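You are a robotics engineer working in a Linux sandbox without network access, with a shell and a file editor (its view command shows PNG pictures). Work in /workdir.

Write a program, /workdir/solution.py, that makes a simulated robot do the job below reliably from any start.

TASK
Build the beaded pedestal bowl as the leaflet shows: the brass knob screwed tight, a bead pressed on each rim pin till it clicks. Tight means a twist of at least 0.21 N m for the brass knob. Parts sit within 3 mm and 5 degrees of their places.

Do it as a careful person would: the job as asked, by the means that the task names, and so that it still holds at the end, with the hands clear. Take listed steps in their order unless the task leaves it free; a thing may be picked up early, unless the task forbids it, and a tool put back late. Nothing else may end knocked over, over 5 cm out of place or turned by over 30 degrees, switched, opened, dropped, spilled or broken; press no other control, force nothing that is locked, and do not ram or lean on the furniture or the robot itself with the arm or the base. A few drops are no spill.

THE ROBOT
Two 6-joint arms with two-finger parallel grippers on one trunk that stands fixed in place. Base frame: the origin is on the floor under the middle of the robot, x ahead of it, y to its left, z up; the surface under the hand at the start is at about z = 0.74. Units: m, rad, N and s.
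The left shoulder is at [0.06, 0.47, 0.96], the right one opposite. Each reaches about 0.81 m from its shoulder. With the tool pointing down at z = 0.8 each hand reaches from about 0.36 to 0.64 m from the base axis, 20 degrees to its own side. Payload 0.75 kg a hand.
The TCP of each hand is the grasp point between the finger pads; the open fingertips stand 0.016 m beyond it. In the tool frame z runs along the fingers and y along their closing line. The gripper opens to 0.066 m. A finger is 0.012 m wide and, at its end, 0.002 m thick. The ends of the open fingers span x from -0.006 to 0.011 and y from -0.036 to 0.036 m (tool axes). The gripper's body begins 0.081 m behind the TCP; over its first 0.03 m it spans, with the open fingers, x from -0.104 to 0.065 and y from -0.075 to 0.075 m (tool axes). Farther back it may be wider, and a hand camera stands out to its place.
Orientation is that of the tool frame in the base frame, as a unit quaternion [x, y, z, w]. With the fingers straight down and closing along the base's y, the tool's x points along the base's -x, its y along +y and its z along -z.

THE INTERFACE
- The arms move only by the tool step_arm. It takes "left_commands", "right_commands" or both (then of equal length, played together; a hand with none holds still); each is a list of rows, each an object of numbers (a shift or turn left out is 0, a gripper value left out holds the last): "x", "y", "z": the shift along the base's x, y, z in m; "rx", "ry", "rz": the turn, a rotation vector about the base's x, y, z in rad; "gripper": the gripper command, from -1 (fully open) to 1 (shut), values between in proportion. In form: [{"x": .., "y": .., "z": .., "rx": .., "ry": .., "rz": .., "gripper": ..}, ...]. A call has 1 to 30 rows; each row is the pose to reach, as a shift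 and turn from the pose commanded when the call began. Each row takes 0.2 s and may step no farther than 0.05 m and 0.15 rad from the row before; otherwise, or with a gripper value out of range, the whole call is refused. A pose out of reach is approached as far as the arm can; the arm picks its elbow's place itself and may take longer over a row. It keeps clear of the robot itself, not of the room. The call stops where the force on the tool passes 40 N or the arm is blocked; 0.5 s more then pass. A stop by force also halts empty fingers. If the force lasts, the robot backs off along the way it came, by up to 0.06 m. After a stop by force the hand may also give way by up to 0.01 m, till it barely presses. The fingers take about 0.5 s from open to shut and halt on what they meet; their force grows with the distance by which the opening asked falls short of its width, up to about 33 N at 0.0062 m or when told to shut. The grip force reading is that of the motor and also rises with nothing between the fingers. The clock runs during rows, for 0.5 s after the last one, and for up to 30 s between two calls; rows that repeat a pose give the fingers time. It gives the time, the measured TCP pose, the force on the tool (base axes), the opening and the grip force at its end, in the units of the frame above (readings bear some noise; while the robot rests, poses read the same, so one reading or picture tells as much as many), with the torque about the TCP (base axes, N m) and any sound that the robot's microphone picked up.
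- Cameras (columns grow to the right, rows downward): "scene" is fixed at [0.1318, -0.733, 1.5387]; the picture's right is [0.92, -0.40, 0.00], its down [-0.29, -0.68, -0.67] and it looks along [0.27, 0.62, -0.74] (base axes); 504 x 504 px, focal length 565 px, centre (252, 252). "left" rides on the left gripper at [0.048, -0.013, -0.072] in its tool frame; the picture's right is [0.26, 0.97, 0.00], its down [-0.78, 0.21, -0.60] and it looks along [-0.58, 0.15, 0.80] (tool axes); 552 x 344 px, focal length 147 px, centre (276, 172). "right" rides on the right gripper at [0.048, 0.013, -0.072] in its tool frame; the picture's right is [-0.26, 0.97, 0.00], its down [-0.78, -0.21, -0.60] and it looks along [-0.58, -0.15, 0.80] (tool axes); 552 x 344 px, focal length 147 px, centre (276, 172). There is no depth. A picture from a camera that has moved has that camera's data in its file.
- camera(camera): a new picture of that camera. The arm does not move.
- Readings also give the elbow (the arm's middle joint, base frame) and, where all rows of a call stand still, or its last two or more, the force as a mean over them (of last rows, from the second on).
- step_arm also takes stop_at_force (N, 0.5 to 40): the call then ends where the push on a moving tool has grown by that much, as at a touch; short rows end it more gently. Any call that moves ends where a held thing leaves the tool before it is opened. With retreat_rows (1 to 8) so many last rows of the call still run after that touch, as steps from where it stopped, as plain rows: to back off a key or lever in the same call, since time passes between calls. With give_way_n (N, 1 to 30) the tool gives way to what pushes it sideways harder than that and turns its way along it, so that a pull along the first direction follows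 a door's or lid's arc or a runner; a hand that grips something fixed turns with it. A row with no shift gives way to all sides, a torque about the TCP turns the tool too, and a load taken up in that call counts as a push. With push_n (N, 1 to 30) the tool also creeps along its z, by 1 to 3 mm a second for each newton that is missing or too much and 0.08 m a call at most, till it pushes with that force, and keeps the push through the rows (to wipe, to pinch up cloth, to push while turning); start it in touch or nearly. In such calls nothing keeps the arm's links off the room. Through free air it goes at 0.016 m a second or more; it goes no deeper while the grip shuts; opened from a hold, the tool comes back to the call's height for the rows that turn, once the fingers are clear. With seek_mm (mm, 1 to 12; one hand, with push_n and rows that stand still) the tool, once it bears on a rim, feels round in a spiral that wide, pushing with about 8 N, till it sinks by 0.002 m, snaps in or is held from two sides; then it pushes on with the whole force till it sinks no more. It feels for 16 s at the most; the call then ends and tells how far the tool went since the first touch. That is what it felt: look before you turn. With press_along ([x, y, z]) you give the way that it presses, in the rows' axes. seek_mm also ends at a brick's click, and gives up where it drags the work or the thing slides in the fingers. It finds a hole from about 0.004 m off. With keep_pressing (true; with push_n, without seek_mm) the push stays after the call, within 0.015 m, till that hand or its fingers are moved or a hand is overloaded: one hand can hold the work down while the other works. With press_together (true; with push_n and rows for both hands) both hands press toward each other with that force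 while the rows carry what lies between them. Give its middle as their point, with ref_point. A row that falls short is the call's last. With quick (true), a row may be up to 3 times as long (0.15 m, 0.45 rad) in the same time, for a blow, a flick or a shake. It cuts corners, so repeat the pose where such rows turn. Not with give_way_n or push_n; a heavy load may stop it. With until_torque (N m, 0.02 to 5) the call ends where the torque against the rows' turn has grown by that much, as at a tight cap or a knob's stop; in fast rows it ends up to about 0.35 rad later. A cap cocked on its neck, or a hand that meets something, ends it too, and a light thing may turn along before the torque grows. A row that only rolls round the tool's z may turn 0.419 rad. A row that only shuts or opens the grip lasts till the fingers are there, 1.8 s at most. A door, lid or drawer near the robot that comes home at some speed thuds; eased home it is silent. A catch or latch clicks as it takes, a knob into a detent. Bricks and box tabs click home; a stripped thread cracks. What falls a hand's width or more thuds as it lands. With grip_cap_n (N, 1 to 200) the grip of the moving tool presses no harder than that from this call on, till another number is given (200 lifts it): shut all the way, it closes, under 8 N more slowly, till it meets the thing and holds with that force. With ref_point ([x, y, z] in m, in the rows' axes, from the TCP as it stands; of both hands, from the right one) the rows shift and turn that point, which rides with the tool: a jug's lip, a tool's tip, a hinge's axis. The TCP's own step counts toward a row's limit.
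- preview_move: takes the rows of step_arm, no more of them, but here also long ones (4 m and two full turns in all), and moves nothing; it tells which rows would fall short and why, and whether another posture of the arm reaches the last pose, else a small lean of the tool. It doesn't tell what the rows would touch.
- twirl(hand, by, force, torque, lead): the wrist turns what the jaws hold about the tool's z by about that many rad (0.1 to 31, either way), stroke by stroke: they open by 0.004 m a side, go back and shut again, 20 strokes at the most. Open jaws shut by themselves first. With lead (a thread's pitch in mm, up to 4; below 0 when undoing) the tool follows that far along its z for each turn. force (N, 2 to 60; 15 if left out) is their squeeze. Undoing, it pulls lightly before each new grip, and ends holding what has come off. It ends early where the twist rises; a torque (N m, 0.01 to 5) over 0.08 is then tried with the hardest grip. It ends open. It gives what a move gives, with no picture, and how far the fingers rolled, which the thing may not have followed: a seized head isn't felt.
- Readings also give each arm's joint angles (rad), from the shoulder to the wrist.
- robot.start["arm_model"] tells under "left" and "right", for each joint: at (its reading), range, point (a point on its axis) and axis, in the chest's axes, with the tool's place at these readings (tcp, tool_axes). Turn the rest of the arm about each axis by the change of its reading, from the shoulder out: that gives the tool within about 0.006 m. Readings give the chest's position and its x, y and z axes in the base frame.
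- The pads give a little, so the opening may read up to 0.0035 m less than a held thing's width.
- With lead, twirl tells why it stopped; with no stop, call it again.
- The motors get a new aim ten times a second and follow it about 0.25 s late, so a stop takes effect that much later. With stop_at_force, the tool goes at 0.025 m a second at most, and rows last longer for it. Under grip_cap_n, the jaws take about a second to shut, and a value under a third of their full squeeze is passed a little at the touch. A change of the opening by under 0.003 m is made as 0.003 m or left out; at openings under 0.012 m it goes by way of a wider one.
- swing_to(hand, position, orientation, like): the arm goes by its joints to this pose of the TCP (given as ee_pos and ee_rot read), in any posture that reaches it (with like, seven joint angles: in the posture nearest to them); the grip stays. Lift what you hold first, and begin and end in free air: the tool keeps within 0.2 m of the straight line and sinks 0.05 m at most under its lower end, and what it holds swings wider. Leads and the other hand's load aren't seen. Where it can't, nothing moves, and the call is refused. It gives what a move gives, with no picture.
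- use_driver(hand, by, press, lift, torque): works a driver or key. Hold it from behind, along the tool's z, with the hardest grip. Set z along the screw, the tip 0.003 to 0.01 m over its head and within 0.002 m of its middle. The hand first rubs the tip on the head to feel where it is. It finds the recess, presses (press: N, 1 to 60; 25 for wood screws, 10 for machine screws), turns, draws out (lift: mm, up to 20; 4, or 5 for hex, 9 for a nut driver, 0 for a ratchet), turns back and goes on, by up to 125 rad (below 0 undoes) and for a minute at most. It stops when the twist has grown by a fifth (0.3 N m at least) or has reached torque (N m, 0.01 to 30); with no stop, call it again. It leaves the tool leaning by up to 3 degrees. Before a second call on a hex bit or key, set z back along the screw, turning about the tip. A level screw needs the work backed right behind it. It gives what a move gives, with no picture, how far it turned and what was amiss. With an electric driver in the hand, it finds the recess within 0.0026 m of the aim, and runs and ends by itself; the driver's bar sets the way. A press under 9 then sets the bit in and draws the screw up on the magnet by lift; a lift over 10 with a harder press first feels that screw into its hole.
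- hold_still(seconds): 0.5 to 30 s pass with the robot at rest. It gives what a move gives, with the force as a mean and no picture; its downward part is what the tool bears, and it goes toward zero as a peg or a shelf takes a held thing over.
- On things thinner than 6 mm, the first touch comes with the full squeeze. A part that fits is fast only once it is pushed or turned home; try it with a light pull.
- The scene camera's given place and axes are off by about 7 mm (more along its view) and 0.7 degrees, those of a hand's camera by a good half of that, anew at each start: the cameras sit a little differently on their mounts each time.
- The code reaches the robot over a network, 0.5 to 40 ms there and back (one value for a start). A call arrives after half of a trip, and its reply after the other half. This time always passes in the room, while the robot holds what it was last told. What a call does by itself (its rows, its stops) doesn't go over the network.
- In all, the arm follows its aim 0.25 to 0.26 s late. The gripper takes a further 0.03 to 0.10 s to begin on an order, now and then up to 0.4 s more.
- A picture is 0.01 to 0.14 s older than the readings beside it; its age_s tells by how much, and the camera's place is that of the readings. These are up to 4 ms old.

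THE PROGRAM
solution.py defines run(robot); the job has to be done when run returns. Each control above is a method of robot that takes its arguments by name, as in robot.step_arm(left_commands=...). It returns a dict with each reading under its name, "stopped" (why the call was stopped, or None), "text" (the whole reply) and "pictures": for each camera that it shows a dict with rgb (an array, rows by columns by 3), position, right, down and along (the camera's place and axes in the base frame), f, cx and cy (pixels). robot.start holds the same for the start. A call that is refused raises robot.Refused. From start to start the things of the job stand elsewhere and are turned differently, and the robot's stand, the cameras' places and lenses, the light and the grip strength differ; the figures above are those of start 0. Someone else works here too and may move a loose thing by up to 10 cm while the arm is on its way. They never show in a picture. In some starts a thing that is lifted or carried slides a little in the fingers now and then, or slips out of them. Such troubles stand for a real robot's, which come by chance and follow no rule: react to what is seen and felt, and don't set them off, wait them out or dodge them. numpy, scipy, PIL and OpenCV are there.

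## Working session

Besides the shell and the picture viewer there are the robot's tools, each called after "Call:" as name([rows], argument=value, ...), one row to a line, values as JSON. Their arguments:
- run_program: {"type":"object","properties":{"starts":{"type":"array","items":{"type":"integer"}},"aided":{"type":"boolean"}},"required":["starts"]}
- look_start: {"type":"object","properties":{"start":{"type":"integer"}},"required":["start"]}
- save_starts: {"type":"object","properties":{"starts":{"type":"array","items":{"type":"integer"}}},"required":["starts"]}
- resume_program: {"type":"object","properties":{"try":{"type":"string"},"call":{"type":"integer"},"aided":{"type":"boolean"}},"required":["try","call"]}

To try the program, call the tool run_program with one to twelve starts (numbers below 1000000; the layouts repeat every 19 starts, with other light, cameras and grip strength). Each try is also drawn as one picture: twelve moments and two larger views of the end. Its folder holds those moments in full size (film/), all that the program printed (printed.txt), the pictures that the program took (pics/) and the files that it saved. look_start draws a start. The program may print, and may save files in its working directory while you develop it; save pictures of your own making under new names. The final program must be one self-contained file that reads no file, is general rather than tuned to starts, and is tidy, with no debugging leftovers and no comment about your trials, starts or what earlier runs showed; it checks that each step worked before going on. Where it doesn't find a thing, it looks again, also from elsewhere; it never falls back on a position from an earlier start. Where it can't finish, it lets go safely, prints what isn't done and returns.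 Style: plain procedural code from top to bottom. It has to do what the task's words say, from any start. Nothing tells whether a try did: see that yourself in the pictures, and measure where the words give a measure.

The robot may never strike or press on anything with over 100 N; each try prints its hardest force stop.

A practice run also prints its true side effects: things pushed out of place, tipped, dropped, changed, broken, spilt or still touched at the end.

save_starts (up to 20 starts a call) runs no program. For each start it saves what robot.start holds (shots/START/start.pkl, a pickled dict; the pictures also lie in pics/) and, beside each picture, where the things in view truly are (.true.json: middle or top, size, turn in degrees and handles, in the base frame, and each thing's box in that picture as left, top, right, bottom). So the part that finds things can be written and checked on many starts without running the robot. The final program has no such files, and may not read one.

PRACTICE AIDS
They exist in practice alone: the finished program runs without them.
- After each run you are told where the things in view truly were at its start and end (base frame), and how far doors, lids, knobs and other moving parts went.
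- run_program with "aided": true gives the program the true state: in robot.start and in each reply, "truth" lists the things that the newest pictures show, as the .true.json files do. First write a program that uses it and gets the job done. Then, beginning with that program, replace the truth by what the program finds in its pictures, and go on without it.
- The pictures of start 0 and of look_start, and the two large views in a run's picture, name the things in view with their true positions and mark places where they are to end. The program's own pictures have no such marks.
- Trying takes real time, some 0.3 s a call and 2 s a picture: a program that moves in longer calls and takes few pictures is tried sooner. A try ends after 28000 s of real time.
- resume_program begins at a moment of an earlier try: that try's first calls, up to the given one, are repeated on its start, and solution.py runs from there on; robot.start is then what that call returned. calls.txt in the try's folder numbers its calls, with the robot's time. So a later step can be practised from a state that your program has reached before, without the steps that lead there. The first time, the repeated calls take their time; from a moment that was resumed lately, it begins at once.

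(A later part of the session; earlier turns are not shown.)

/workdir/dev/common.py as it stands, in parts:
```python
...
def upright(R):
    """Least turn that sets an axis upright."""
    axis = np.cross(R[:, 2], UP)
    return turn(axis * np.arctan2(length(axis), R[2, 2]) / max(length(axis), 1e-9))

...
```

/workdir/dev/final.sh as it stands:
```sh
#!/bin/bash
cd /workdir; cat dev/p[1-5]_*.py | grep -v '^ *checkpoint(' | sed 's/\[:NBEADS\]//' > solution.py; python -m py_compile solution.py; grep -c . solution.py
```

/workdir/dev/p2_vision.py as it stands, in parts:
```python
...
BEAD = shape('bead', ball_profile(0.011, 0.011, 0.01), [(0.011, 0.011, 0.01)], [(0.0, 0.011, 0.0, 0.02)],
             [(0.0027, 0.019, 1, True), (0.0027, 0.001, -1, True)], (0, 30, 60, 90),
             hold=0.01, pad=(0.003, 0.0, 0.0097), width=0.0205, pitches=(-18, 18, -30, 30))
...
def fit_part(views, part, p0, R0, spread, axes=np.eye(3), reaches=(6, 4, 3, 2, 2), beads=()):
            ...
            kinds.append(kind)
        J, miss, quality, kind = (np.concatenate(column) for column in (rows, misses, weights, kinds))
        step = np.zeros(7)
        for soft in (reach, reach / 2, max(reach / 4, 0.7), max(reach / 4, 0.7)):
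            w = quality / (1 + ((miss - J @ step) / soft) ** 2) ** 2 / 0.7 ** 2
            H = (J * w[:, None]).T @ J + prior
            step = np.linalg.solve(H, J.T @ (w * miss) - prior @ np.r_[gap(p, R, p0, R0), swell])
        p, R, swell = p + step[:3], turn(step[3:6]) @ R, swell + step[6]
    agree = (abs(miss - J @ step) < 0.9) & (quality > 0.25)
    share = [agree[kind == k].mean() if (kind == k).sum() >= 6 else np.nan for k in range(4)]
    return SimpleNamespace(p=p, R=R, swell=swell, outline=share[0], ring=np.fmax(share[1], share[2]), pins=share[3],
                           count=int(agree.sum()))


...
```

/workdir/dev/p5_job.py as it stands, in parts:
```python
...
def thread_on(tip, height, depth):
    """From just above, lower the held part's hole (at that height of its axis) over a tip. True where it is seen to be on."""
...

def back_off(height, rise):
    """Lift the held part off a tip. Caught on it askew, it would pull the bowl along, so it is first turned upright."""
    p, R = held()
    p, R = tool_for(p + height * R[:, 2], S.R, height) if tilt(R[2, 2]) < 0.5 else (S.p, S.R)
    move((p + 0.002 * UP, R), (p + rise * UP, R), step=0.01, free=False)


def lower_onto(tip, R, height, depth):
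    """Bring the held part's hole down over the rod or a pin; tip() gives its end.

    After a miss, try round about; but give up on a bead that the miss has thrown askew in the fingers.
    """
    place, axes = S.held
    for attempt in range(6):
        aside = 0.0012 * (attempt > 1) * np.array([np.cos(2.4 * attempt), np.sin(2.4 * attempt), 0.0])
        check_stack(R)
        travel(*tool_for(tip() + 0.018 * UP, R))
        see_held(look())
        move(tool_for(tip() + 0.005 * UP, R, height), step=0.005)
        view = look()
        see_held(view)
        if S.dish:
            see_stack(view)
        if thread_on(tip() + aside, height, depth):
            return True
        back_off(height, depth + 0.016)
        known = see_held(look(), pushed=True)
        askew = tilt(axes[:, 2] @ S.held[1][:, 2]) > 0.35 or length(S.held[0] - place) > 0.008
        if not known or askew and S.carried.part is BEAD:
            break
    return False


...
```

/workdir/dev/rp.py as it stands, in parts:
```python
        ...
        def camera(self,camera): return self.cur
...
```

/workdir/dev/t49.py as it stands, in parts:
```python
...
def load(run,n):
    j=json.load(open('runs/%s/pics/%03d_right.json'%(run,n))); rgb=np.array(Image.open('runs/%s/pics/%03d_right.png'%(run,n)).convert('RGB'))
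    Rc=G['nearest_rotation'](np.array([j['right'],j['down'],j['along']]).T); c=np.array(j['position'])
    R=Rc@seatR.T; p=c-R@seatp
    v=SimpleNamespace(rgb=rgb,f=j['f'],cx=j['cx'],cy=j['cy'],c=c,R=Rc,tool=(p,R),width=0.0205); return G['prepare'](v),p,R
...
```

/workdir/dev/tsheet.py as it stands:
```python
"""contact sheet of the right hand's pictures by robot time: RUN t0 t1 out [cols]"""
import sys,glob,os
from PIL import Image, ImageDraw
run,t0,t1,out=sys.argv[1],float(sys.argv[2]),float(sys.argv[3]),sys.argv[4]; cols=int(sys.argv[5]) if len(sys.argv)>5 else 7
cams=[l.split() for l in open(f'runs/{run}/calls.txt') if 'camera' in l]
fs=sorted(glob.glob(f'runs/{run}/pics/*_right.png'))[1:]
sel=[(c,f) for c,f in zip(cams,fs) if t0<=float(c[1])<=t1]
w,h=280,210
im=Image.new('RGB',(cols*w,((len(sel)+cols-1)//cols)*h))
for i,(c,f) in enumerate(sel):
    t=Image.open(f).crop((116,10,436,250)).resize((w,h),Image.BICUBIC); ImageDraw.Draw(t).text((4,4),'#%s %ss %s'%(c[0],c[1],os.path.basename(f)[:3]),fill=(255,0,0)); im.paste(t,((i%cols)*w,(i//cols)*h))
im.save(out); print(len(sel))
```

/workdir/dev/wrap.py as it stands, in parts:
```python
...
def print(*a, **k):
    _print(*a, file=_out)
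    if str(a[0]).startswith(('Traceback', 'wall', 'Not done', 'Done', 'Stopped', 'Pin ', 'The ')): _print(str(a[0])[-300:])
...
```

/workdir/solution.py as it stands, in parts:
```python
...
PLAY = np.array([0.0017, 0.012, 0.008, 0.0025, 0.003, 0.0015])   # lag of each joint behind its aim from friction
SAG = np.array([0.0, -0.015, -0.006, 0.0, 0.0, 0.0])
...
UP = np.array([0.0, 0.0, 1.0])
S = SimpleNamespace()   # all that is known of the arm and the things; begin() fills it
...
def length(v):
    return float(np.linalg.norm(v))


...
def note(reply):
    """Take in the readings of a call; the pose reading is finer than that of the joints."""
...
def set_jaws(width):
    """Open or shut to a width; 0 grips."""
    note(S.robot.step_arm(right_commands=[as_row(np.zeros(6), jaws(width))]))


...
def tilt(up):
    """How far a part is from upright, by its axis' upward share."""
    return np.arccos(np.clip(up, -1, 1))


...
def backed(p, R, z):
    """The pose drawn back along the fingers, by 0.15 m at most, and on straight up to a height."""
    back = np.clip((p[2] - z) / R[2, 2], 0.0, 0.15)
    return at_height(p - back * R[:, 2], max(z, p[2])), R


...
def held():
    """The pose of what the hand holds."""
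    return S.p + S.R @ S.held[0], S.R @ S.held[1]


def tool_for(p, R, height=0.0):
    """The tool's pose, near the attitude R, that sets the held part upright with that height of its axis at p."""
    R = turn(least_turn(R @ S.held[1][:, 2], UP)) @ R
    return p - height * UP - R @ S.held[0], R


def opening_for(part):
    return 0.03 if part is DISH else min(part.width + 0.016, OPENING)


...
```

```bash
cd /workdir && python - <<'E'
import pickle,json,numpy as np
res=sorted(sum((pickle.load(open('dev/old_%d.pkl'%i,'rb')) for i in (0,1)),[]),key=lambda r:(r['run'],r['post']))
seatR=np.array([[-0.26,0.97,0],[-0.78,-0.21,-0.6],[-0.58,-0.15,0.8]]).T; seatp=np.array([0.048,0.013,-0.072])
def tcp(run,n):
    j=json.load(open('runs/%s/pics/%03d_right.json'%(run,n))); R=np.array([j['right'],j['down'],j['along']]).T@seatR.T
    return (np.array(j['position'])-R@seatp)*1000
for r in res:
    if r['next'] and r['next']-r['post']<=3:
        a,b,c=(tcp(r['run'],r[k]) for k in ('pre','post','next'))
        print(r['run'],r['post'],'retried' if r['retried'] else '       ','sank %.1f rose %.1f side %.1f | ok %d ring %.2f moved %.1f spun %.0f'%(a[2]-b[2],c[2]-b[2],np.linalg.norm((c-b)[:2]),r['ok'],r['ring'],r['moved']*1000,r['spun']))
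E
python - <<'E'
import glob,os,json,numpy as np
for s in (601,603,604,608):
    d='/workdir/runs/052_start%d'%s
    t=[float(l.split()[1]) for l in open(d+'/calls.txt') if 'camera' in l]
    tw=[l.split()[1:4:2] for l in open(d+'/calls.txt') if 'camera' not in l and 'step_arm' not in l]
    print(s,len(t),np.histogram(t,np.arange(0,1250,50))[0],tw)
d='/workdir/runs/052_start607'
t=[float(l.split()[1]) for l in open(d+'/calls.txt') if 'camera' in l]; print(607,len(t),np.histogram(t,np.arange(0,1250,50))[0])
E
```

```text
046_start400 344 retried sank 13.8 rose 25.4 side 3.4 | ok 1 ring 1.00 moved 0.9 spun 55
046_start400 475 retried sank 14.8 rose 25.4 side 2.3 | ok 1 ring 1.00 moved 4.4 spun 17
046_start400 528 retried sank 17.4 rose 27.9 side 6.1 | ok 1 ring 1.00 moved 1.5 spun 47
046_start402 331 retried sank 18.6 rose 26.2 side 4.0 | ok 1 ring 0.94 moved 3.7 spun 62
046_start402 459 retried sank 16.0 rose 24.0 side 4.4 | ok 1 ring 1.00 moved 2.7 spun 59
046_start402 627 retried sank 20.7 rose 27.6 side 0.8 | ok 1 ring 0.88 moved 11.2 spun 20
046_start402 757 retried sank 14.7 rose 23.4 side 4.5 | ok 1 ring 0.81 moved 3.7 spun 68
046_start403 307 retried sank 19.4 rose 25.0 side 1.5 | ok 1 ring 1.00 moved 0.9 spun 55
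046_start403 428 retried sank 16.8 rose 22.2 side 3.7 | ok 1 ring 0.94 moved 1.6 spun 67
046_start403 620 retried sank 19.2 rose 27.9 side 0.7 | ok 1 ring 0.62 moved 12.3 spun 26
046_start405 241         sank 10.5 rose -9.9 side 0.4 | ok 0 ring 0.31 moved 0.2 spun 0
046_start405 416 retried sank 21.3 rose 26.7 side 4.9 | ok 0 ring 0.00 moved 13.1 spun 1
046_start405 541 retried sank 18.9 rose 26.8 side 0.8 | ok 1 ring 0.94 moved 14.2 spun 21
046_start405 667 retried sank 19.4 rose 27.7 side 1.0 | ok 0 ring 0.00 moved 12.0 spun 1
046_start405 781 retried sank 13.7 rose 24.7 side 1.8 | ok 1 ring 0.69 moved 2.5 spun 22
046_start405 900 retried sank 23.3 rose 26.5 side 2.9 | ok 1 ring 0.88 moved 15.2 spun 30
048_start502 451 retried sank 17.1 rose 14.6 side 2.1 | ok 1 ring 0.69 moved 3.8 spun 14
048_start507 378 retried sank 16.7 rose 27.7 side 3.9 | ok 1 ring 1.00 moved 2.5 spun 57
051_start400 304 retried sank 20.3 rose 24.7 side 1.6 | ok 1 ring 0.69 moved 1.8 spun 57
051_start400 468 retried sank 18.1 rose 28.0 side 2.7 | ok 1 ring 0.94 moved 1.0 spun 69
051_start402 310 retried sank 20.9 rose 26.1 side 2.8 | ok 1 ring 0.81 moved 3.9 spun 69
051_start402 546 retried sank 20.4 rose 29.3 side 2.5 | ok 1 ring 1.00 moved 11.1 spun 18
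051_start402 669 retried sank 15.4 rose 29.3 side 4.0 | ok 1 ring 0.81 moved 5.5 spun 71
051_start403 310 retried sank 14.0 rose 26.7 side 2.8 | ok 1 ring 1.00 moved 0.9 spun 47
051_start403 430 retried sank 16.7 rose 25.1 side 3.1 | ok 0 ring 0.00 moved 2.9 spun 0
051_start403 567 retried sank 12.3 rose 22.1 side 4.6 | ok 1 ring 0.81 moved 1.7 spun 23
051_start403 700 retried sank 13.6 rose 25.6 side 4.0 | ok 1 ring 0.81 moved 0.9 spun 36
051_start403 791 retried sank 11.5 rose 26.1 side 1.8 | ok 1 ring 0.81 moved 3.7 spun 16
051_start403 846 retried sank 5.4 rose 24.6 side 1.0 | ok 1 ring 1.00 moved 0.2 spun 0
051_start405 385 retried sank 21.9 rose 28.6 side 4.4 | ok 1 ring 0.94 moved 6.5 spun 61
051_start405 514 retried sank 18.3 rose 30.2 side 0.8 | ok 0 ring 0.00 moved 6.2 spun 0
051_start405 601 retried sank 13.6 rose 24.5 side 4.3 | ok 1 ring 1.00 moved 3.4 spun 24
051_start502 429 retried sank 19.8 rose 36.2 side 5.9 | ok 1 ring 0.75 moved 11.5 spun 24
051_start507 497 retried sank 8.7 rose 26.5 side 1.9 | ok 1 ring 0.75 moved 2.2 spun 4
052_start603 346 retried sank 13.0 rose 26.4 side 1.8 | ok 1 ring 0.69 moved 0.8 spun 33
052_start604 341 retried sank 7.2 rose 22.7 side 2.4 | ok 1 ring 0.88 moved 0.1 spun 2
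052_start605 688 retried sank 17.4 rose 26.0 side 0.1 | ok 0 ring 0.56 moved 0.3 spun 0
052_start605 702 retried sank 15.7 rose 28.3 side 1.3 | ok 1 ring 0.81 moved 0.3 spun 0
052_start605 716 retried sank 13.2 rose 25.3 side 2.6 | ok 1 ring 0.81 moved 0.3 spun 0
052_start605 732         sank 13.3 rose 11.3 side 4.0 | ok 0 ring 0.31 moved 3.2 spun 1
601 151 [12 14 11  9  7  2  0  0  0  1  9  8  9  8  8  8  7  6  8 10  8  6  0  0] [['4.2', 'swing_to'], ['490.3', 'swing_to']]
603 154 [12 11 11  7  2  0  0  0  2  8  7  8  6  8 11  8  8  8  7  6  9 10  5  0] [['4.2', 'swing_to'], ['436.2', 'swing_to']]
604 152 [12 10  9  7  5  0  0  0  0  8 11  8  5  7  9  8  7  7  7  8  8 10  6  0] [['4.3', 'swing_to'], ['449.4', 'swing_to']]
608 147 [12 14 10  8  7  0  0  0  0  7  8  8  9  9  7  8  7  7  8  8  9  1  0  0] [['4.2', 'swing_to'], ['451.6', 'swing_to']]
607 139 [12 10 11  9  1  0  0  0  2  9  8  8  8 10  7  7  7  8 12  8  2  0  0  0]
```

```bash
cd /workdir && python dev/tsheet.py 052_start601 35 270 dev/s601.png 8; python dev/tsheet.py 052_start608 35 250 dev/s608.png 8; python - <<'E'
from PIL import Image
a=[Image.open('/workdir/dev/s%d.png'%s) for s in (601,608)]
for s,i in zip((601,608),a): i.resize((1800,int(i.size[1]*1800/i.size[0]))).save('/workdir/dev/s%d.png'%s)
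E
```

```text
45
41
```

View /workdir/dev/s601.png

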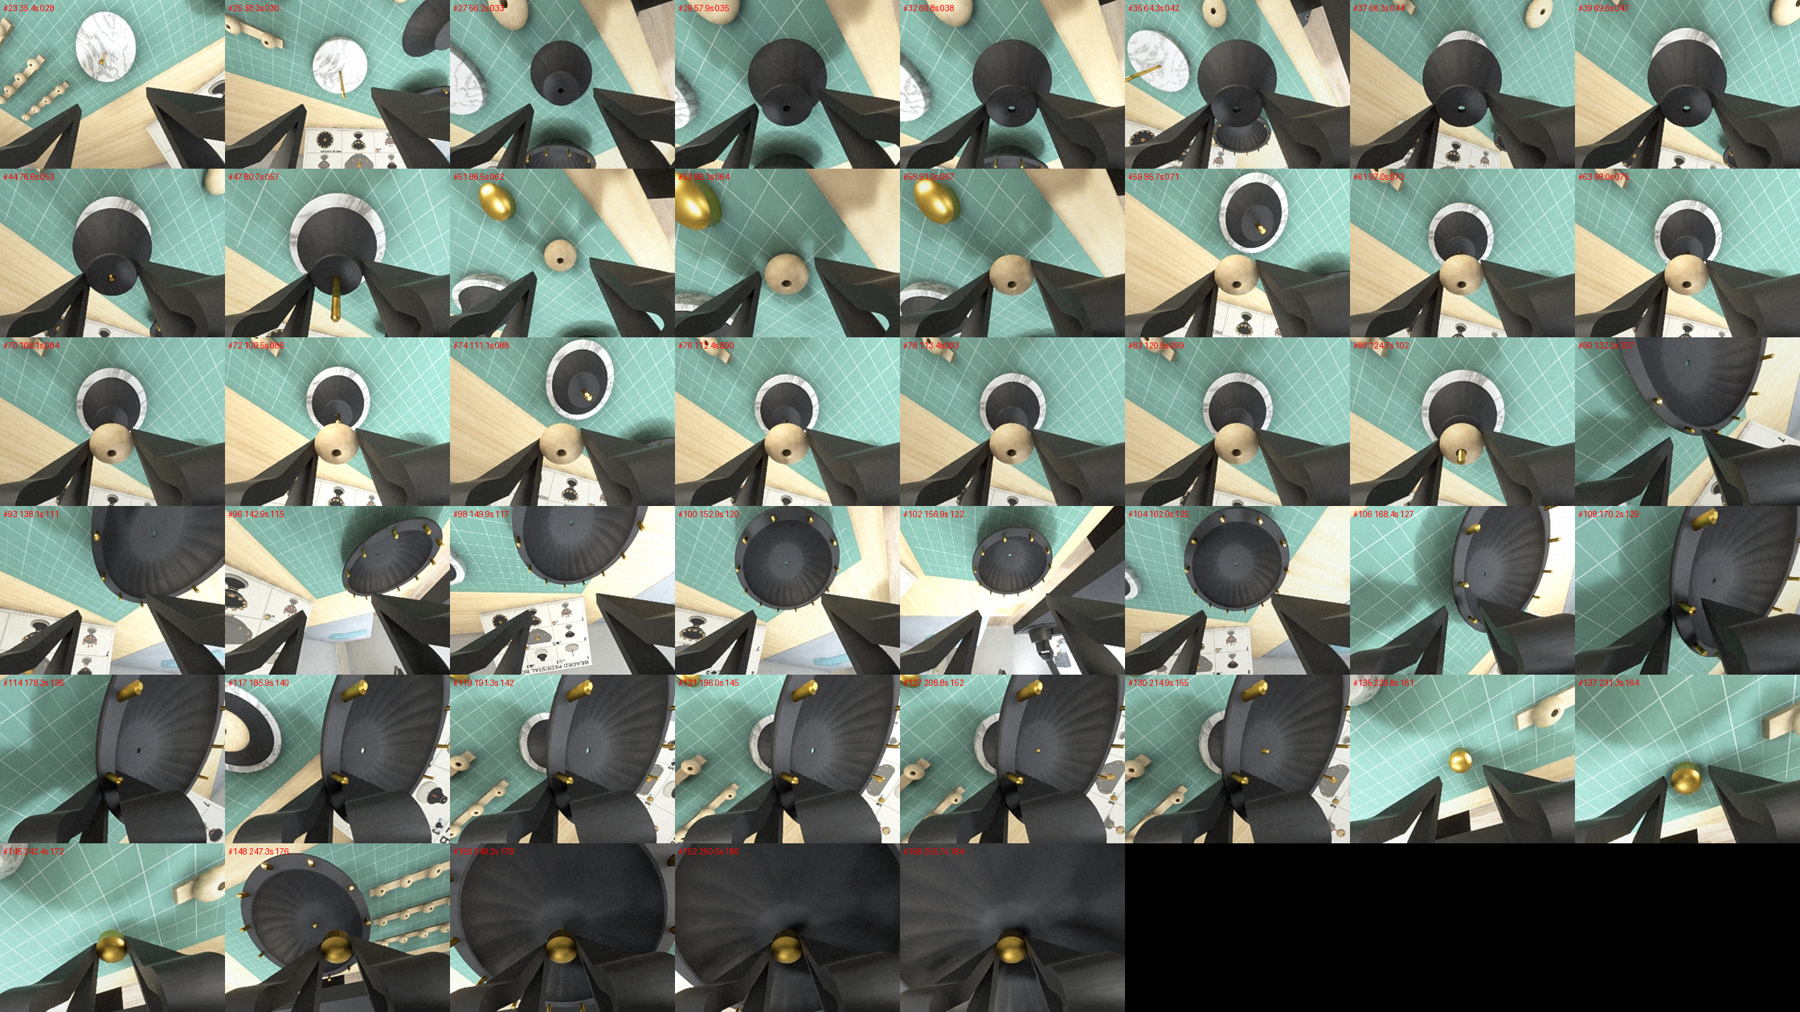

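View /workdir/dev/s608.png

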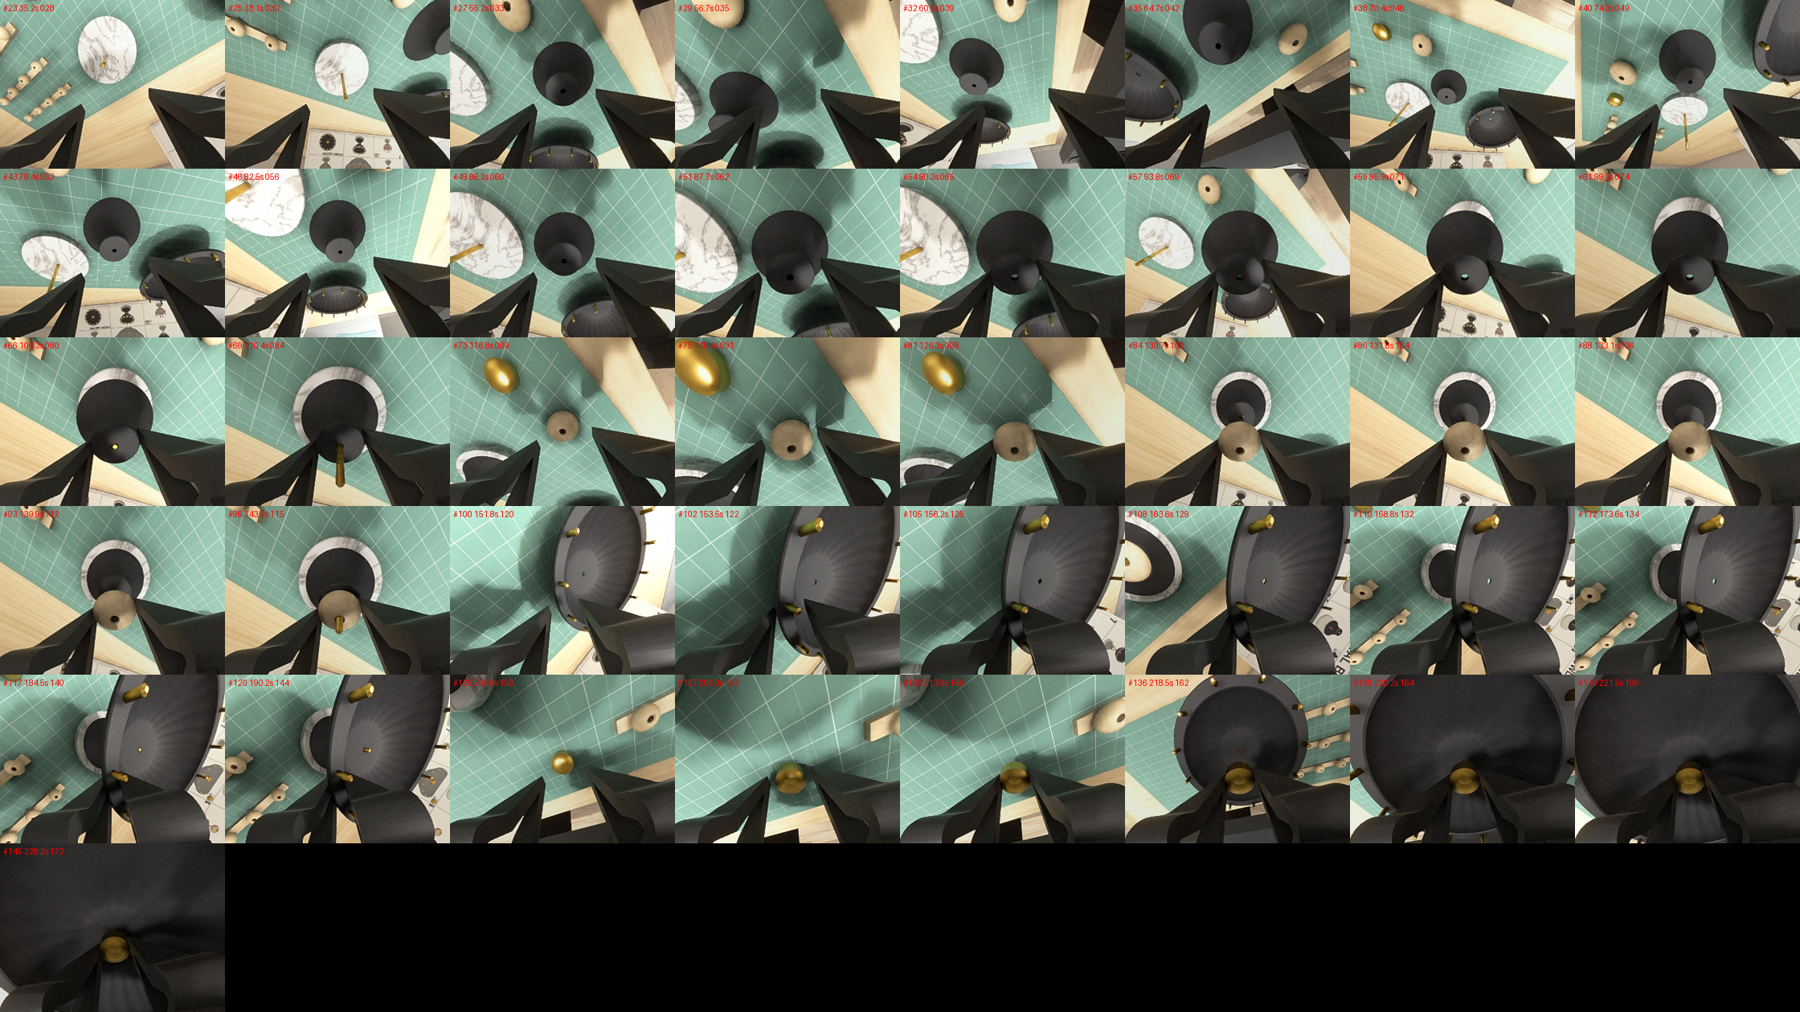

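```bash
cd /workdir; cat dev/mk19.sh; cat dev/e19.py; grep -n -A3 "^def convincing" dev/p4_find.py; cat dev/build.sh; cat dev/inj_miss.py; sed -n 1,200p dev/wrap.py
```

```text
#!/bin/bash
cd /workdir; python - "$1" <<'PY'
import sys,glob
src=''.join(open(f).read() for f in sorted(glob.glob('dev/p[1-5]_*.py')))
open('solution.py','w').write(src+open('dev/e19.py').read().replace('VARIANT',sys.argv[1]))
PY
python -m py_compile solution.py


def run(robot):
    import pickle
    np.set_printoptions(suppress=True, linewidth=200, precision=1)
    vars(S).update(pickle.load(open('/workdir/runs/046_start400/state_knob.pkl', 'rb')))
    S.robot, S.theta, S.bend, S.origin, S.sag = robot, np.zeros(18), np.zeros(6), np.zeros(3), SAG
    def show(tag):
        r = robot.camera(camera='scene'); r2 = robot.camera(camera='right')
        seen = {t['name'].split()[-1]: t for t in r['truth'] + r2['truth']}
        near = [t for t in r['truth'] + r2['truth'] if 'bead' in t['name'] and length(np.array(t['centre']) - S.p) < 0.03][:1]
        print(tag, 'tcp', S.p * 1000, 'F', S.reply['right_force'], ' | '.join('%s %s t%s' % (t['name'].split()[-1], np.array(t['centre']) * 1000, t['tilt']) for t in [seen[k] for k in ('plinth', 'dish') if k in seen] + near))
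    note(robot.hold_still(seconds=0.5))
    S.aim = S.q + S.sag + [0, PLAY[1] + 0.004, 0, 0, 0, 0]
    S.carried = SimpleNamespace(part=BEAD)
    before, after = pickle.load(open('/workdir/dev/wedge.pkl', 'rb'))
    S.held = after[0], turn(least_turn(before[1][:, 2], S.R[2])) @ after[1]
    show('start tilt %.0f' % np.degrees(tilt(held()[1][2, 2])))
    VARIANT
    show('backed')
    move((S.p + 0.03 * UP, S.R), step=0.01, free=False); show('up')
5:def convincing(fit, least=0.6):
6-    return fit.outline > least and not np.fmax(fit.ring, fit.pins) < 0.5 and fit.count >= 10 and abs(fit.swell) < 1.1 * fit.outline
7-
8-
#!/bin/bash
# build.sh [-i] [extra files]: dev build with wrapper (-i: with injected troubles)
cd /workdir; I=""; if [ "$1" = "-i" ]; then I=dev/inject.py; shift; fi
cat dev/p[1-9]_*.py "$@" dev/wrap.py $I > solution.py; python -m py_compile solution.py

# ---- development: deliberate misses of pins ----
import os as _os
_rng = np.random.default_rng(int(_os.getcwd().split('start')[-1]))
_thread = thread_on; _missed = set()
def thread_on(tip, height, depth):
    if S.carried.part is BEAD and len(S.beads) not in _missed:
        _missed.add(len(S.beads)); a = _rng.uniform(0, 2 * np.pi); r = _rng.uniform(0.0016, 0.003)
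        print('INJ miss %.1f mm at %.0f' % (r * 1000, np.degrees(a)))
        tip = tip + r * np.array([np.cos(a), np.sin(a), 0.0])
    return _thread(tip, height, depth)
PIN_ORDER = PIN_ORDER[:6]
_trace('back_off', lambda r, *a: _arm())


# ---- development wrapper (not part of the final program) ----
import pickle as _pickle, time as _time, traceback as _tb
_inner_run = run
_out = open('trace.txt', 'w', buffering=1); _print = print
def print(*a, **k):
    _print(*a, file=_out)
    if str(a[0]).startswith(('Traceback', 'wall', 'Not done', 'Done', 'Stopped', 'Pin ', 'The ')): _print(str(a[0])[-300:])
class _Spy:
    def __init__(self, robot):
        self._r = robot; self.Refused = robot.Refused; self.start = robot.start
        self.log = [dict(call='start', args={}, reply=self._plain(robot.start))]
    def _plain(self, r):
        d = {k: v for k, v in r.items() if k != 'pictures'}
        d['pictures'] = {c: dict(p) for c, p in r.get('pictures', {}).items()}
        return d
    def __getattr__(self, name):
        f = getattr(self._r, name)
        def call(**kw):
            try:
                r = f(**kw)
            except self._r.Refused as e:
                self.log.append(dict(call=name, args=kw, refused=str(e))); raise
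            self.log.append(dict(call=name, args=kw, reply=self._plain(r)))
            return r
        return call
NBEADS = 12
def run(robot):
    global SPY
    t0 = _time.time()
    SPY = _Spy(robot)
    try:
        _inner_run(SPY)
    except Exception:
        print(_tb.format_exc())
    finally:
        _pickle.dump(SPY.log, open('log.pkl', 'wb')); print('wall %.0f cpu %.0f' % (_time.time() - t0, _time.process_time()))

def checkpoint(name):
    _pickle.dump({k: v for k, v in vars(S).items() if k != 'robot'}, open('state_%s.pkl' % name, 'wb'))
    print('CHECKPOINT', name, 'call', len(SPY.log) - 1 + getattr(S, 'calls0', 0))
def restore(robot, run, name, calls0):
    vars(S).update(_pickle.load(open('/workdir/runs/%s/state_%s.pkl' % (run, name), 'rb')))
    S.robot = robot; S.calls0 = calls0; S.exact = getattr(S, 'exact', True)
    for t in getattr(S, 'things', []): t.part = globals()[t.part.name.upper()]; t.strayed = getattr(t, 'strayed', False)
    np.set_printoptions(suppress=True, linewidth=200, precision=2)
def say(tag, p=None, R=None):
    r = S.reply
    print(tag, 'p', np.round(S.p * 1000, 1), '' if p is None else 'miss ' + str(np.round(gap(S.p, S.R, p, R) * 1000, 1)), 'w %.1f' % (S.width * 1000), 'F', r['right_force'], 'bend', np.round(S.bend * 1000, 1), r['stopped'] or '', r.get('sound', ''), '#%d' % (len(SPY.log) - 1))
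def tell(tag, f):
    print(tag, 'p', np.round(f.p * 1000, 1), 'rot', np.round(np.degrees(turn_of(f.R)), 1), 'swell %.2f out %.2f ring %.2f pins %.2f n %d' % (f.swell, f.outline, f.ring, f.pins, f.count), 'doubt', np.round(f.doubt[:6] * 1000, 1))

np.set_printoptions(suppress=True, linewidth=200, precision=2)
def _n(): return '#%d' % (len(SPY.log) - 1)
def _trace(name, show):
    if name not in globals(): return
    f = globals()[name]
    def g(*a, **k):
        r = f(*a, **k)
        print(name, show(r, *a, **k), _n())
        return r
    globals()[name] = g
_fit = fit_part; _last = [None]
def fit_part(*a, **k):
    _last[0] = _fit(*a, **k); return _last[0]
def _lf():
    f = _last[0]; return 'p %s tilt %s sw %.2f out %.2f ring %.2f pins %.2f n %d' % (np.round(f.p * 1000, 1), np.round(np.degrees(f.R[:2, 2]), 1), f.swell, f.outline, f.ring, f.pins, f.count)
def _arm(): return 'tcp %s w %.1f F %s %s' % (np.round(S.p * 1000, 1), S.width * 1000, S.reply['right_force'], 'STOP' if S.reply['stopped'] else '')
_trace('confirm', lambda r, item, *a, **k: '%s %s %s' % (item.part.name, r, _lf()))
_trace('see_held', lambda r, *a, **k: '%s held %s tilt %s' % (r, np.round(S.held[0] * 1000, 1), np.round(np.degrees(held()[1][:2, 2]), 1)) + ' last ' + _lf()[_lf().index('sw'):])
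_trace('plan_grip', lambda r, item, *a, **k: '%s %s' % (item.part.name, None if r is None else 'lean %s yaw %.0f' % (np.round(np.degrees(lean_and_yaw(r)[0][:2])), np.degrees(lean_and_yaw(r)[1]))))
_trace('settle', lambda r, t, point=np.zeros(3), *a, **k: 'miss %s step %s %s' % (np.round((S.p + S.R @ point - t) * 1000, 1), np.round(fine_step(point, t)[FINE] * 1000, 1), _arm()))
_trace('thread_on', lambda r, tip, h, *a: '%s hole %s %s' % (r, np.round((held()[0] + h * held()[1][:, 2] - tip) * 1000, 1), _arm()))
_trace('take_stock', lambda r, *a: ' '.join('%s%s' % (t.part.name, np.round(t.p * 1000).astype(int)) for t in S.things if t.part is not RACK))
_trace('search', lambda r, part: [(part.name, np.round(centre(t) * 1000, 1), t.R[:, 2]) for t in loose(part) if t.strayed])
_trace('places_round', lambda r, part, spot: '%s %s -> %s' % (part.name, np.round(spot * 1000), [np.round(p * 1000).astype(int).tolist() for p in r[:5]]))
_trace('fit_any_way', lambda f, views, part, p: None if f is None else '%d views centre %s axis %s sw %.2f out %.2f ring %.2f pins %.2f n %d' % (len(views), np.round((f.p + part.hold * f.R[:, 2]) * 1000, 1), f.R[:, 2], f.swell, f.outline, f.ring, f.pins, f.count))
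_trace('plan_rest', lambda r: None if r is None else 'tcp %s lean %s tilt %.0f' % (np.round(r[0] * 1000), np.round(np.degrees(lean_and_yaw(r[1])[0][:2])), np.degrees(tilt((r[1] @ S.held[1])[2, 2]))))
_trace('fell_into_place', lambda r, item, seat: '%s %s' % (r, np.round(item.p * 1000)))
_trace('slide_down_rod', lambda r, item: '%s %s off %s' % (r, item.part.name, np.round((item.p - on_axis(item.part.seat)) * 1000, 1)))
_trace('let_go', lambda r, *a, **k: _arm())
_trace('tighten', lambda r, felt: '%.2f %s %s' % (r, felt[-14:], _arm()))
_trace('stroke', lambda r, *a, **k: '%s q6 %.2f T %s %s' % (r, S.q[5], S.reply['right_wrist_torque'], _arm()))
_trace('see_stack', lambda r, *a, **k: '%s yaw %.1f %s' % (r, np.degrees(turn_of(_last[0].R)[2]), _lf()))
_trace('press_bead', lambda r, k: 'pin %d t %.0f' % (k, S.reply['time']))
_trace('plan_pin', lambda r, k: 'pin %d lean %s yaw %.0f' % (k, np.round(np.degrees(lean_and_yaw(r)[0][:2])), np.degrees(lean_and_yaw(r)[1])))
_note = note
def note(reply):
    _note(reply)
    if reply.get('stopped') or 'heard' in reply: print('   !!', reply.get('stopped'), reply.get('heard'), _arm(), _n())
def truth(tag='', names=('plinth', 'dish', 'knob')):
    r = S.robot.camera(camera='scene')
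    print('   ', tag, ' | '.join('%s %s y%s t%s' % (t['name'].split()[-1], np.round(np.array(t['centre']) * 1000).astype(int), t['yaw'], t['tilt']) for t in r.get('truth', []) if t['name'].split()[-1] in names))
```

```bash
cd /workdir && python - <<'E'
s=open('dev/p2_vision.py').read()
old="    agree = (abs(miss - J @ step) < 0.9) & (quality > 0.25)\n"
new="    glare = np.clip(swell, 0.0, 0.6) * (kind == 2)   # light that swells a part narrows its hole\n    agree = (abs(miss - J @ step + glare) < 0.9) & (quality > 0.25)\n"
assert s.count(old)==1
open('dev/p2_vision.py','w').write(s.replace(old,new))
E
(python dev/t52.py 0 2 dev/new_ & python dev/t52.py 1 2 dev/new_; wait)
cat > dev/t53.py <<'E'
import pickle,numpy as np
ld=lambda n:sorted(sum((pickle.load(open('/workdir/dev/%s_%d.pkl'%(n,i),'rb')) for i in (0,1)),[]),key=lambda r:(r['run'],r['post']))
old,new=ld('old'),ld('new')
good=[(a,b) for a,b in zip(old,new) if a['moved']<0.001 and a['spun']<5 and a['ok0']]
print('unmoved',len(good),'ring pctl 0,1,5,25 old',np.percentile([a['ring'] for a,b in good],[0,1,5,25]),'new',np.percentile([b['ring'] for a,b in good],[0,1,5,25]))
for a,b in zip(old,new):
    if a['ok']!=b['ok'] or abs(a['moved']-b['moved'])>0.0007 or abs(a['spun']-b['spun'])>3 or a['run']=='052_start605' or not b['ok']:
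        print(a['run'],a['post'],' | '.join('ok %d ring %.2f/%.2f moved %.1f spun %.0f sw %.2f'%(r['ok'],r['ring0'],r['ring'],r['moved']*1000,r['spun'],r['sw']) for r in (a,b)))
E
python dev/t53.py; python dev/t50.py 052_start605 679 682 684 686 688p 690p 693 695 697 702p 704p 707 709 711 716p 719p 722 724 726 732p 734p 738
```

```text
unmoved 324 ring pctl 0,1,5,25 old [0.5625 0.75   0.8125 0.9375] new [0.75   0.8125 0.8125 0.9375]
046_start402 422 ok 1 ring 1.00/1.00 moved 2.5 spun 4 sw 0.04 | ok 1 ring 1.00/1.00 moved 1.6 spun 4 sw 0.05
046_start405 241 ok 0 ring 0.31/0.31 moved 0.2 spun 0 sw -0.10 | ok 0 ring 0.31/0.31 moved 0.2 spun 0 sw -0.10
046_start405 416 ok 0 ring 1.00/0.00 moved 13.1 spun 1 sw 0.01 | ok 0 ring 1.00/0.00 moved 13.1 spun 1 sw 0.01
046_start405 667 ok 0 ring 1.00/0.00 moved 12.0 spun 1 sw 0.18 | ok 0 ring 1.00/0.00 moved 12.0 spun 1 sw 0.18
048_start502 416 ok 1 ring 1.00/1.00 moved 0.6 spun 11 sw 0.22 | ok 1 ring 1.00/0.81 moved 0.3 spun 6 sw 0.25
048_start503 380 ok 1 ring 0.94/0.94 moved 2.0 spun 10 sw 0.17 | ok 1 ring 1.00/0.94 moved 1.7 spun 5 sw 0.22
048_start509 340 ok 1 ring 1.00/1.00 moved 1.5 spun 9 sw 0.07 | ok 1 ring 1.00/0.94 moved 0.7 spun 5 sw 0.23
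051_start400 468 ok 1 ring 1.00/0.94 moved 1.0 spun 69 sw 0.28 | ok 1 ring 1.00/0.69 moved 2.2 spun 58 sw 0.11
051_start402 438 ok 1 ring 0.94/0.81 moved 2.1 spun 4 sw -0.01 | ok 1 ring 1.00/0.88 moved 0.8 spun 3 sw 0.21
051_start403 430 ok 0 ring 1.00/0.00 moved 2.9 spun 0 sw 0.00 | ok 0 ring 1.00/0.00 moved 2.9 spun 0 sw 0.00
051_start405 514 ok 0 ring 1.00/0.00 moved 6.2 spun 0 sw 0.21 | ok 0 ring 1.00/0.00 moved 6.2 spun 0 sw 0.21
052_start605 297 ok 1 ring 1.00/0.88 moved 0.4 spun 1 sw 0.43 | ok 1 ring 1.00/0.88 moved 0.4 spun 1 sw 0.43
052_start605 333 ok 1 ring 1.00/1.00 moved 0.3 spun 1 sw 0.24 | ok 1 ring 1.00/1.00 moved 0.3 spun 1 sw 0.24
052_start605 372 ok 1 ring 1.00/1.00 moved 0.2 spun 0 sw 0.41 | ok 1 ring 1.00/1.00 moved 0.2 spun 0 sw 0.41
052_start605 408 ok 1 ring 1.00/1.00 moved 0.3 spun 0 sw 0.44 | ok 1 ring 1.00/1.00 moved 0.3 spun 0 sw 0.44
052_start605 444 ok 1 ring 0.69/0.75 moved 1.6 spun 2 sw 0.12 | ok 1 ring 1.00/1.00 moved 1.9 spun 2 sw 0.19
052_start605 480 ok 1 ring 1.00/1.00 moved 0.2 spun 1 sw 0.32 | ok 1 ring 1.00/1.00 moved 0.2 spun 1 sw 0.32
052_start605 514 ok 1 ring 0.69/0.75 moved 0.1 spun 0 sw 0.25 | ok 1 ring 1.00/1.00 moved 0.2 spun 1 sw 0.31
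052_start605 548 ok 1 ring 1.00/1.00 moved 0.2 spun 1 sw 0.42 | ok 1 ring 1.00/1.00 moved 0.2 spun 1 sw 0.42
052_start605 587 ok 1 ring 1.00/1.00 moved 0.3 spun 0 sw 0.41 | ok 1 ring 1.00/1.00 moved 0.3 spun 0 sw 0.41
052_start605 659 ok 1 ring 1.00/1.00 moved 1.9 spun 11 sw 0.14 | ok 1 ring 1.00/1.00 moved 1.9 spun 11 sw 0.14
052_start605 688 ok 0 ring 0.81/0.56 moved 0.3 spun 0 sw 0.38 | ok 1 ring 1.00/1.00 moved 0.3 spun 0 sw 0.38
052_start605 702 ok 1 ring 1.00/0.81 moved 0.3 spun 0 sw 0.41 | ok 1 ring 1.00/1.00 moved 0.3 spun 0 sw 0.41
052_start605 716 ok 1 ring 0.88/0.81 moved 0.3 spun 0 sw 0.40 | ok 1 ring 1.00/1.00 moved 0.3 spun 0 sw 0.40
052_start605 732 ok 0 ring 0.88/0.31 moved 3.2 spun 1 sw 0.05 | ok 0 ring 1.00/0.31 moved 3.2 spun 1 sw 0.05
052_start605 786 ok 1 ring 0.81/1.00 moved 0.5 spun 3 sw 0.38 | ok 1 ring 1.00/0.94 moved 0.5 spun 3 sw 0.38
679 True tcp [ 457.8 -303.5  797.7] bead [ 451.5 -303.2  783. ] held [-3.3 -6.2 14.5] tilt 2 out 0.89 ring 1.00 n 80 sw 0.43
682 True tcp [ 532.7 -319.4  966.4] bead [ 528.7 -314.2  952. ] held [-3.1 -6.2 14.3] tilt 1 out 0.92 ring 1.00 n 82 sw 0.42
684 True tcp [ 515.3 -201.2  945.6] bead [ 511.2 -196.2  931.4] held [-2.9 -6.  14.2] tilt 1 out 0.86 ring 1.00 n 78 sw 0.55
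686 True tcp [ 519.3 -203.2  937.5] bead [ 515.4 -197.9  923.6] held [-2.6 -5.9 13.9] tilt 1 out 0.88 ring 1.00 n 79 sw 0.52
688p True tcp [ 518.5 -203.4  920.1] bead [ 514.4 -198.3  906.6] held [-2.4 -5.8 13.7] tilt 2 out 0.88 ring 0.94 n 78 sw 0.42
690p True tcp [ 518.6 -203.5  946.1] bead [ 514.9 -198.4  932.7] held [-2.3 -5.7 13.5] tilt 1 out 0.90 ring 1.00 n 81 sw 0.42
693 True tcp [ 533.9 -321.5  965.6] bead [ 530.5 -316.1  952.3] held [-2.2 -5.8 13.5] tilt 1 out 0.94 ring 1.00 n 84 sw 0.24
695 True tcp [ 515.4 -201.1  947.7] bead [ 511.5 -196.   934.5] held [-2.2 -5.7 13.3] tilt 1 out 0.92 ring 1.00 n 82 sw 0.34
697 True tcp [ 520.4 -202.7  937.6] bead [ 516.7 -197.4  924.6] held [-2.1 -5.7 13.2] tilt 2 out 0.88 ring 1.00 n 79 sw 0.35
702p True tcp [ 519.1 -203.6  921.9] bead [ 515.2 -198.4  909.1] held [-1.9 -5.6 13.1] tilt 2 out 0.88 ring 1.00 n 79 sw 0.29
704p True tcp [ 520.  -202.5  950.2] bead [ 516.3 -197.3  937.4] held [-1.9 -5.6 13. ] tilt 2 out 0.90 ring 1.00 n 81 sw 0.31
707 True tcp [ 533.8 -321.3  964.6] bead [ 530.5 -315.8  951.7] held [-1.9 -5.6 13. ] tilt 2 out 0.92 ring 1.00 n 82 sw 0.17
709 True tcp [ 517.2 -202.6  948.4] bead [ 513.5 -197.5  935.6] held [-1.9 -5.6 13. ] tilt 1 out 0.88 ring 1.00 n 79 sw 0.32
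711 True tcp [ 519.3 -201.6  937.5] bead [ 515.8 -196.4  924.8] held [-1.8 -5.5 12.8] tilt 1 out 0.92 ring 1.00 n 82 sw 0.30
716p True tcp [ 518.5 -203.3  924.2] bead [ 514.9 -198.3  911.6] held [-1.8 -5.5 12.8] tilt 1 out 0.88 ring 1.00 n 79 sw 0.27
719p True tcp [ 516.7 -205.2  949.6] bead [ 513.1 -200.   937.1] held [-1.7 -5.4 12.8] tilt 1 out 0.89 ring 1.00 n 80 sw 0.32
722 True tcp [ 531.5 -321.4  960.4] bead [ 528.2 -316.2  947.8] held [-1.8 -5.4 12.8] tilt 1 out 0.93 ring 0.81 n 80 sw 0.13
724 True tcp [ 512.7 -203.2  949.6] bead [ 509.  -198.1  937.1] held [-1.8 -5.4 12.8] tilt 2 out 0.89 ring 1.00 n 80 sw 0.26
726 True tcp [ 517.5 -205.4  936.8] bead [ 513.9 -200.3  924.3] held [-1.8 -5.4 12.7] tilt 1 out 0.92 ring 1.00 n 82 sw 0.28
732p False tcp [ 519.2 -204.4  923.5] bead [ 515.9 -199.3  912.9] held [-1.1 -5.2 11. ] tilt 1 out 0.90 ring 0.31 n 70 sw 0.05
734p True tcp [ 515.9 -202.2  934.7] bead [ 512.2 -197.3  924. ] held [-1.2 -5.2 11.1] tilt 3 out 0.86 ring 0.62 n 72 sw 0.08
738 True tcp [ 526.3 -424.6  795.2] bead [ 522.5 -419.7  782.2] held [-2.  -5.1 13.3] tilt 1 out 0.88 ring 1.00 n 79 sw 0.09
```

```bash
cd /workdir && python - <<'E'
s=open('dev/p5_job.py').read()
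old=s[s.index('def back_off('):s.index('def lower_onto(')]
new='''def back_off(height, rise):
    """Lift the held part off a tip. Caught on it askew, it would pull the bowl along, so it is first turned upright.

    False for a bead that holds on to its pin, so that the hand falls short: that one is put back, a little deeper.
    """
    p, R = held()
    p, R = tool_for(p + height * R[:, 2], S.R, height) if tilt(R[2, 2]) < 0.5 else (S.p, S.R)
    move((p + 0.002 * UP, R), (p + rise * UP, R), step=0.01, free=False)
    stuck = S.carried.part is BEAD and S.p[2] < p[2] + 0.65 * rise
    if stuck:
        move((p - 0.003 * UP, R), step=0.003, free=False)
    return not stuck


'''
s=s.replace(old,new)
old2='''        if thread_on(tip() + aside, height, depth):
            return True
        back_off(height, depth + 0.016)
'''
new2='''        if thread_on(tip() + aside, height, depth) or not back_off(height, depth + 0.016):
            return True
'''
assert s.count(old2)==1
open('dev/p5_job.py','w').write(s.replace(old2,new2))
E
diff dev/bak052/p5_job.py dev/p5_job.py; diff dev/bak052/p2_vision.py dev/p2_vision.py
ls -d runs/049* runs/050*; head -3 runs/049*/calls.txt; tail -8 runs/049*/calls.txt; cat runs/049*/printed.txt runs/050*/printed.txt
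cat > dev/e20.py <<'E'


def run(robot):
    import pickle
    np.set_printoptions(suppress=True, linewidth=200, precision=1)
    vars(S).update(pickle.load(open('/workdir/runs/046_start400/state_knob.pkl', 'rb')))
    S.robot, S.theta, S.bend, S.origin, S.sag, S.clicks = robot, np.zeros(18), np.zeros(6), np.zeros(3), SAG, 0
    def show(tag):
        r = robot.camera(camera='scene'); r2 = robot.camera(camera='right')
        seen = {t['name'].split()[-1]: t for t in r['truth'] + r2['truth']}
        near = sorted([t for t in r['truth'] + r2['truth'] if 'bead' in t['name']], key=lambda t: length(np.array(t['centre']) - spot))[:1]
        print(tag, 'tcp', S.p * 1000, 'F', S.reply['right_force'], 'clicks', S.clicks, ' | '.join('%s %s t%s' % (t['name'].split()[-1], np.array(t['centre']) * 1000, t['tilt']) for t in [seen[k] for k in ('plinth', 'dish') if k in seen] + near))
    note(robot.hold_still(seconds=0.5)); spot = S.p.copy()
    S.aim = S.q + S.sag + [0, PLAY[1] + 0.004, 0, 0, 0, 0]
    S.carried = SimpleNamespace(part=BEAD)
    S.held = np.array(BEAD.pad) - 0.01 * S.R[2], S.R.T
    show('start')
    global move
    real = move
    def move(*a, **k):
        real(*a, **k); show('  moved')
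    free = back_off(0.0, 0.027); print('free', free)
    if not free:
        set_jaws(opening_for(BEAD)); S.carried = None; show('let go')
    move(backed(S.p, S.R, S.p[2] + 0.04), step=0.01, free=False)
E
cat dev/p[1-5]_*.py dev/e20.py > solution.py; python -m py_compile solution.py
```

```text
122c122,125
<     """Lift the held part off a tip. Caught on it askew, it would pull the bowl along, so it is first turned upright."""
---
>     """Lift the held part off a tip. Caught on it askew, it would pull the bowl along, so it is first turned upright.
> 
>     False for a bead that holds on to its pin, so that the hand falls short: that one is put back, a little deeper.
>     """
125a129,132
>     stuck = S.carried.part is BEAD and S.p[2] < p[2] + 0.65 * rise
>     if stuck:
>         move((p - 0.003 * UP, R), step=0.003, free=False)
>     return not stuck
144c151
<         if thread_on(tip() + aside, height, depth):
---
>         if thread_on(tip() + aside, height, depth) or not back_off(height, depth + 0.016):
146d152
<         back_off(height, depth + 0.016)
222c222,223
<     agree = (abs(miss - J @ step) < 0.9) & (quality > 0.25)
---
>     glare = np.clip(swell, 0.0, 0.6) * (kind == 2)   # light that swells a part narrows its hole
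>     agree = (abs(miss - J @ step + glare) < 0.9) & (quality > 0.25)
runs/049_start502
runs/050_start502
1 3.0 s step_arm
2 4.2 s swing_to
3 4.2 s camera
406 680.1 s camera
407 680.2 s camera
408 682.8 s step_arm
409 682.8 s camera
410 682.9 s camera
411 684.2 s step_arm
412 684.3 s camera
413 684.3 s camera
start tilt 14 tcp [ 510.4 -132.8  919.7] F [-4.0, -2.4, 9.3] plinth [ 443. -171.  801.] t0 | dish [ 443. -171.  877.] t0 | bead [ 512. -129.  918.] t17
backed tcp [ 508.3 -137.2  931.3] F [1.6, 0.9, -4.9] plinth [ 443. -171.  801.] t0 | dish [ 443. -171.  877.] t0 | bead [ 513. -134.  933.] t3
up tcp [ 505.8 -137.7  948.8] F [-0.2, 1.1, -4.4] plinth [ 443. -171.  801.] t0 | dish [ 443. -171.  877.] t0 | bead [ 510. -134.  951.] t4
start tilt 14 tcp [ 510.4 -132.8  919.6] F [-4.0, -2.9, 8.5] plinth [ 443. -171.  801.] t0 | dish [ 443. -171.  877.] t0 | bead [ 512. -129.  918.] t17
backed tcp [ 506.6 -136.7  932.9] F [-6.8, -3.6, -8.8] plinth [ 448. -169.  807.] t5 | dish [ 443. -173.  882.] t5 | bead [ 508. -133.  930.] t10
up tcp [ 503.8 -140.1  950.4] F [-8.6, -5.1, -11.2] plinth [ 461. -161.  814.] t14 | dish [ 447. -173.  888.] t14 | bead [ 505. -136.  947.] t4
```

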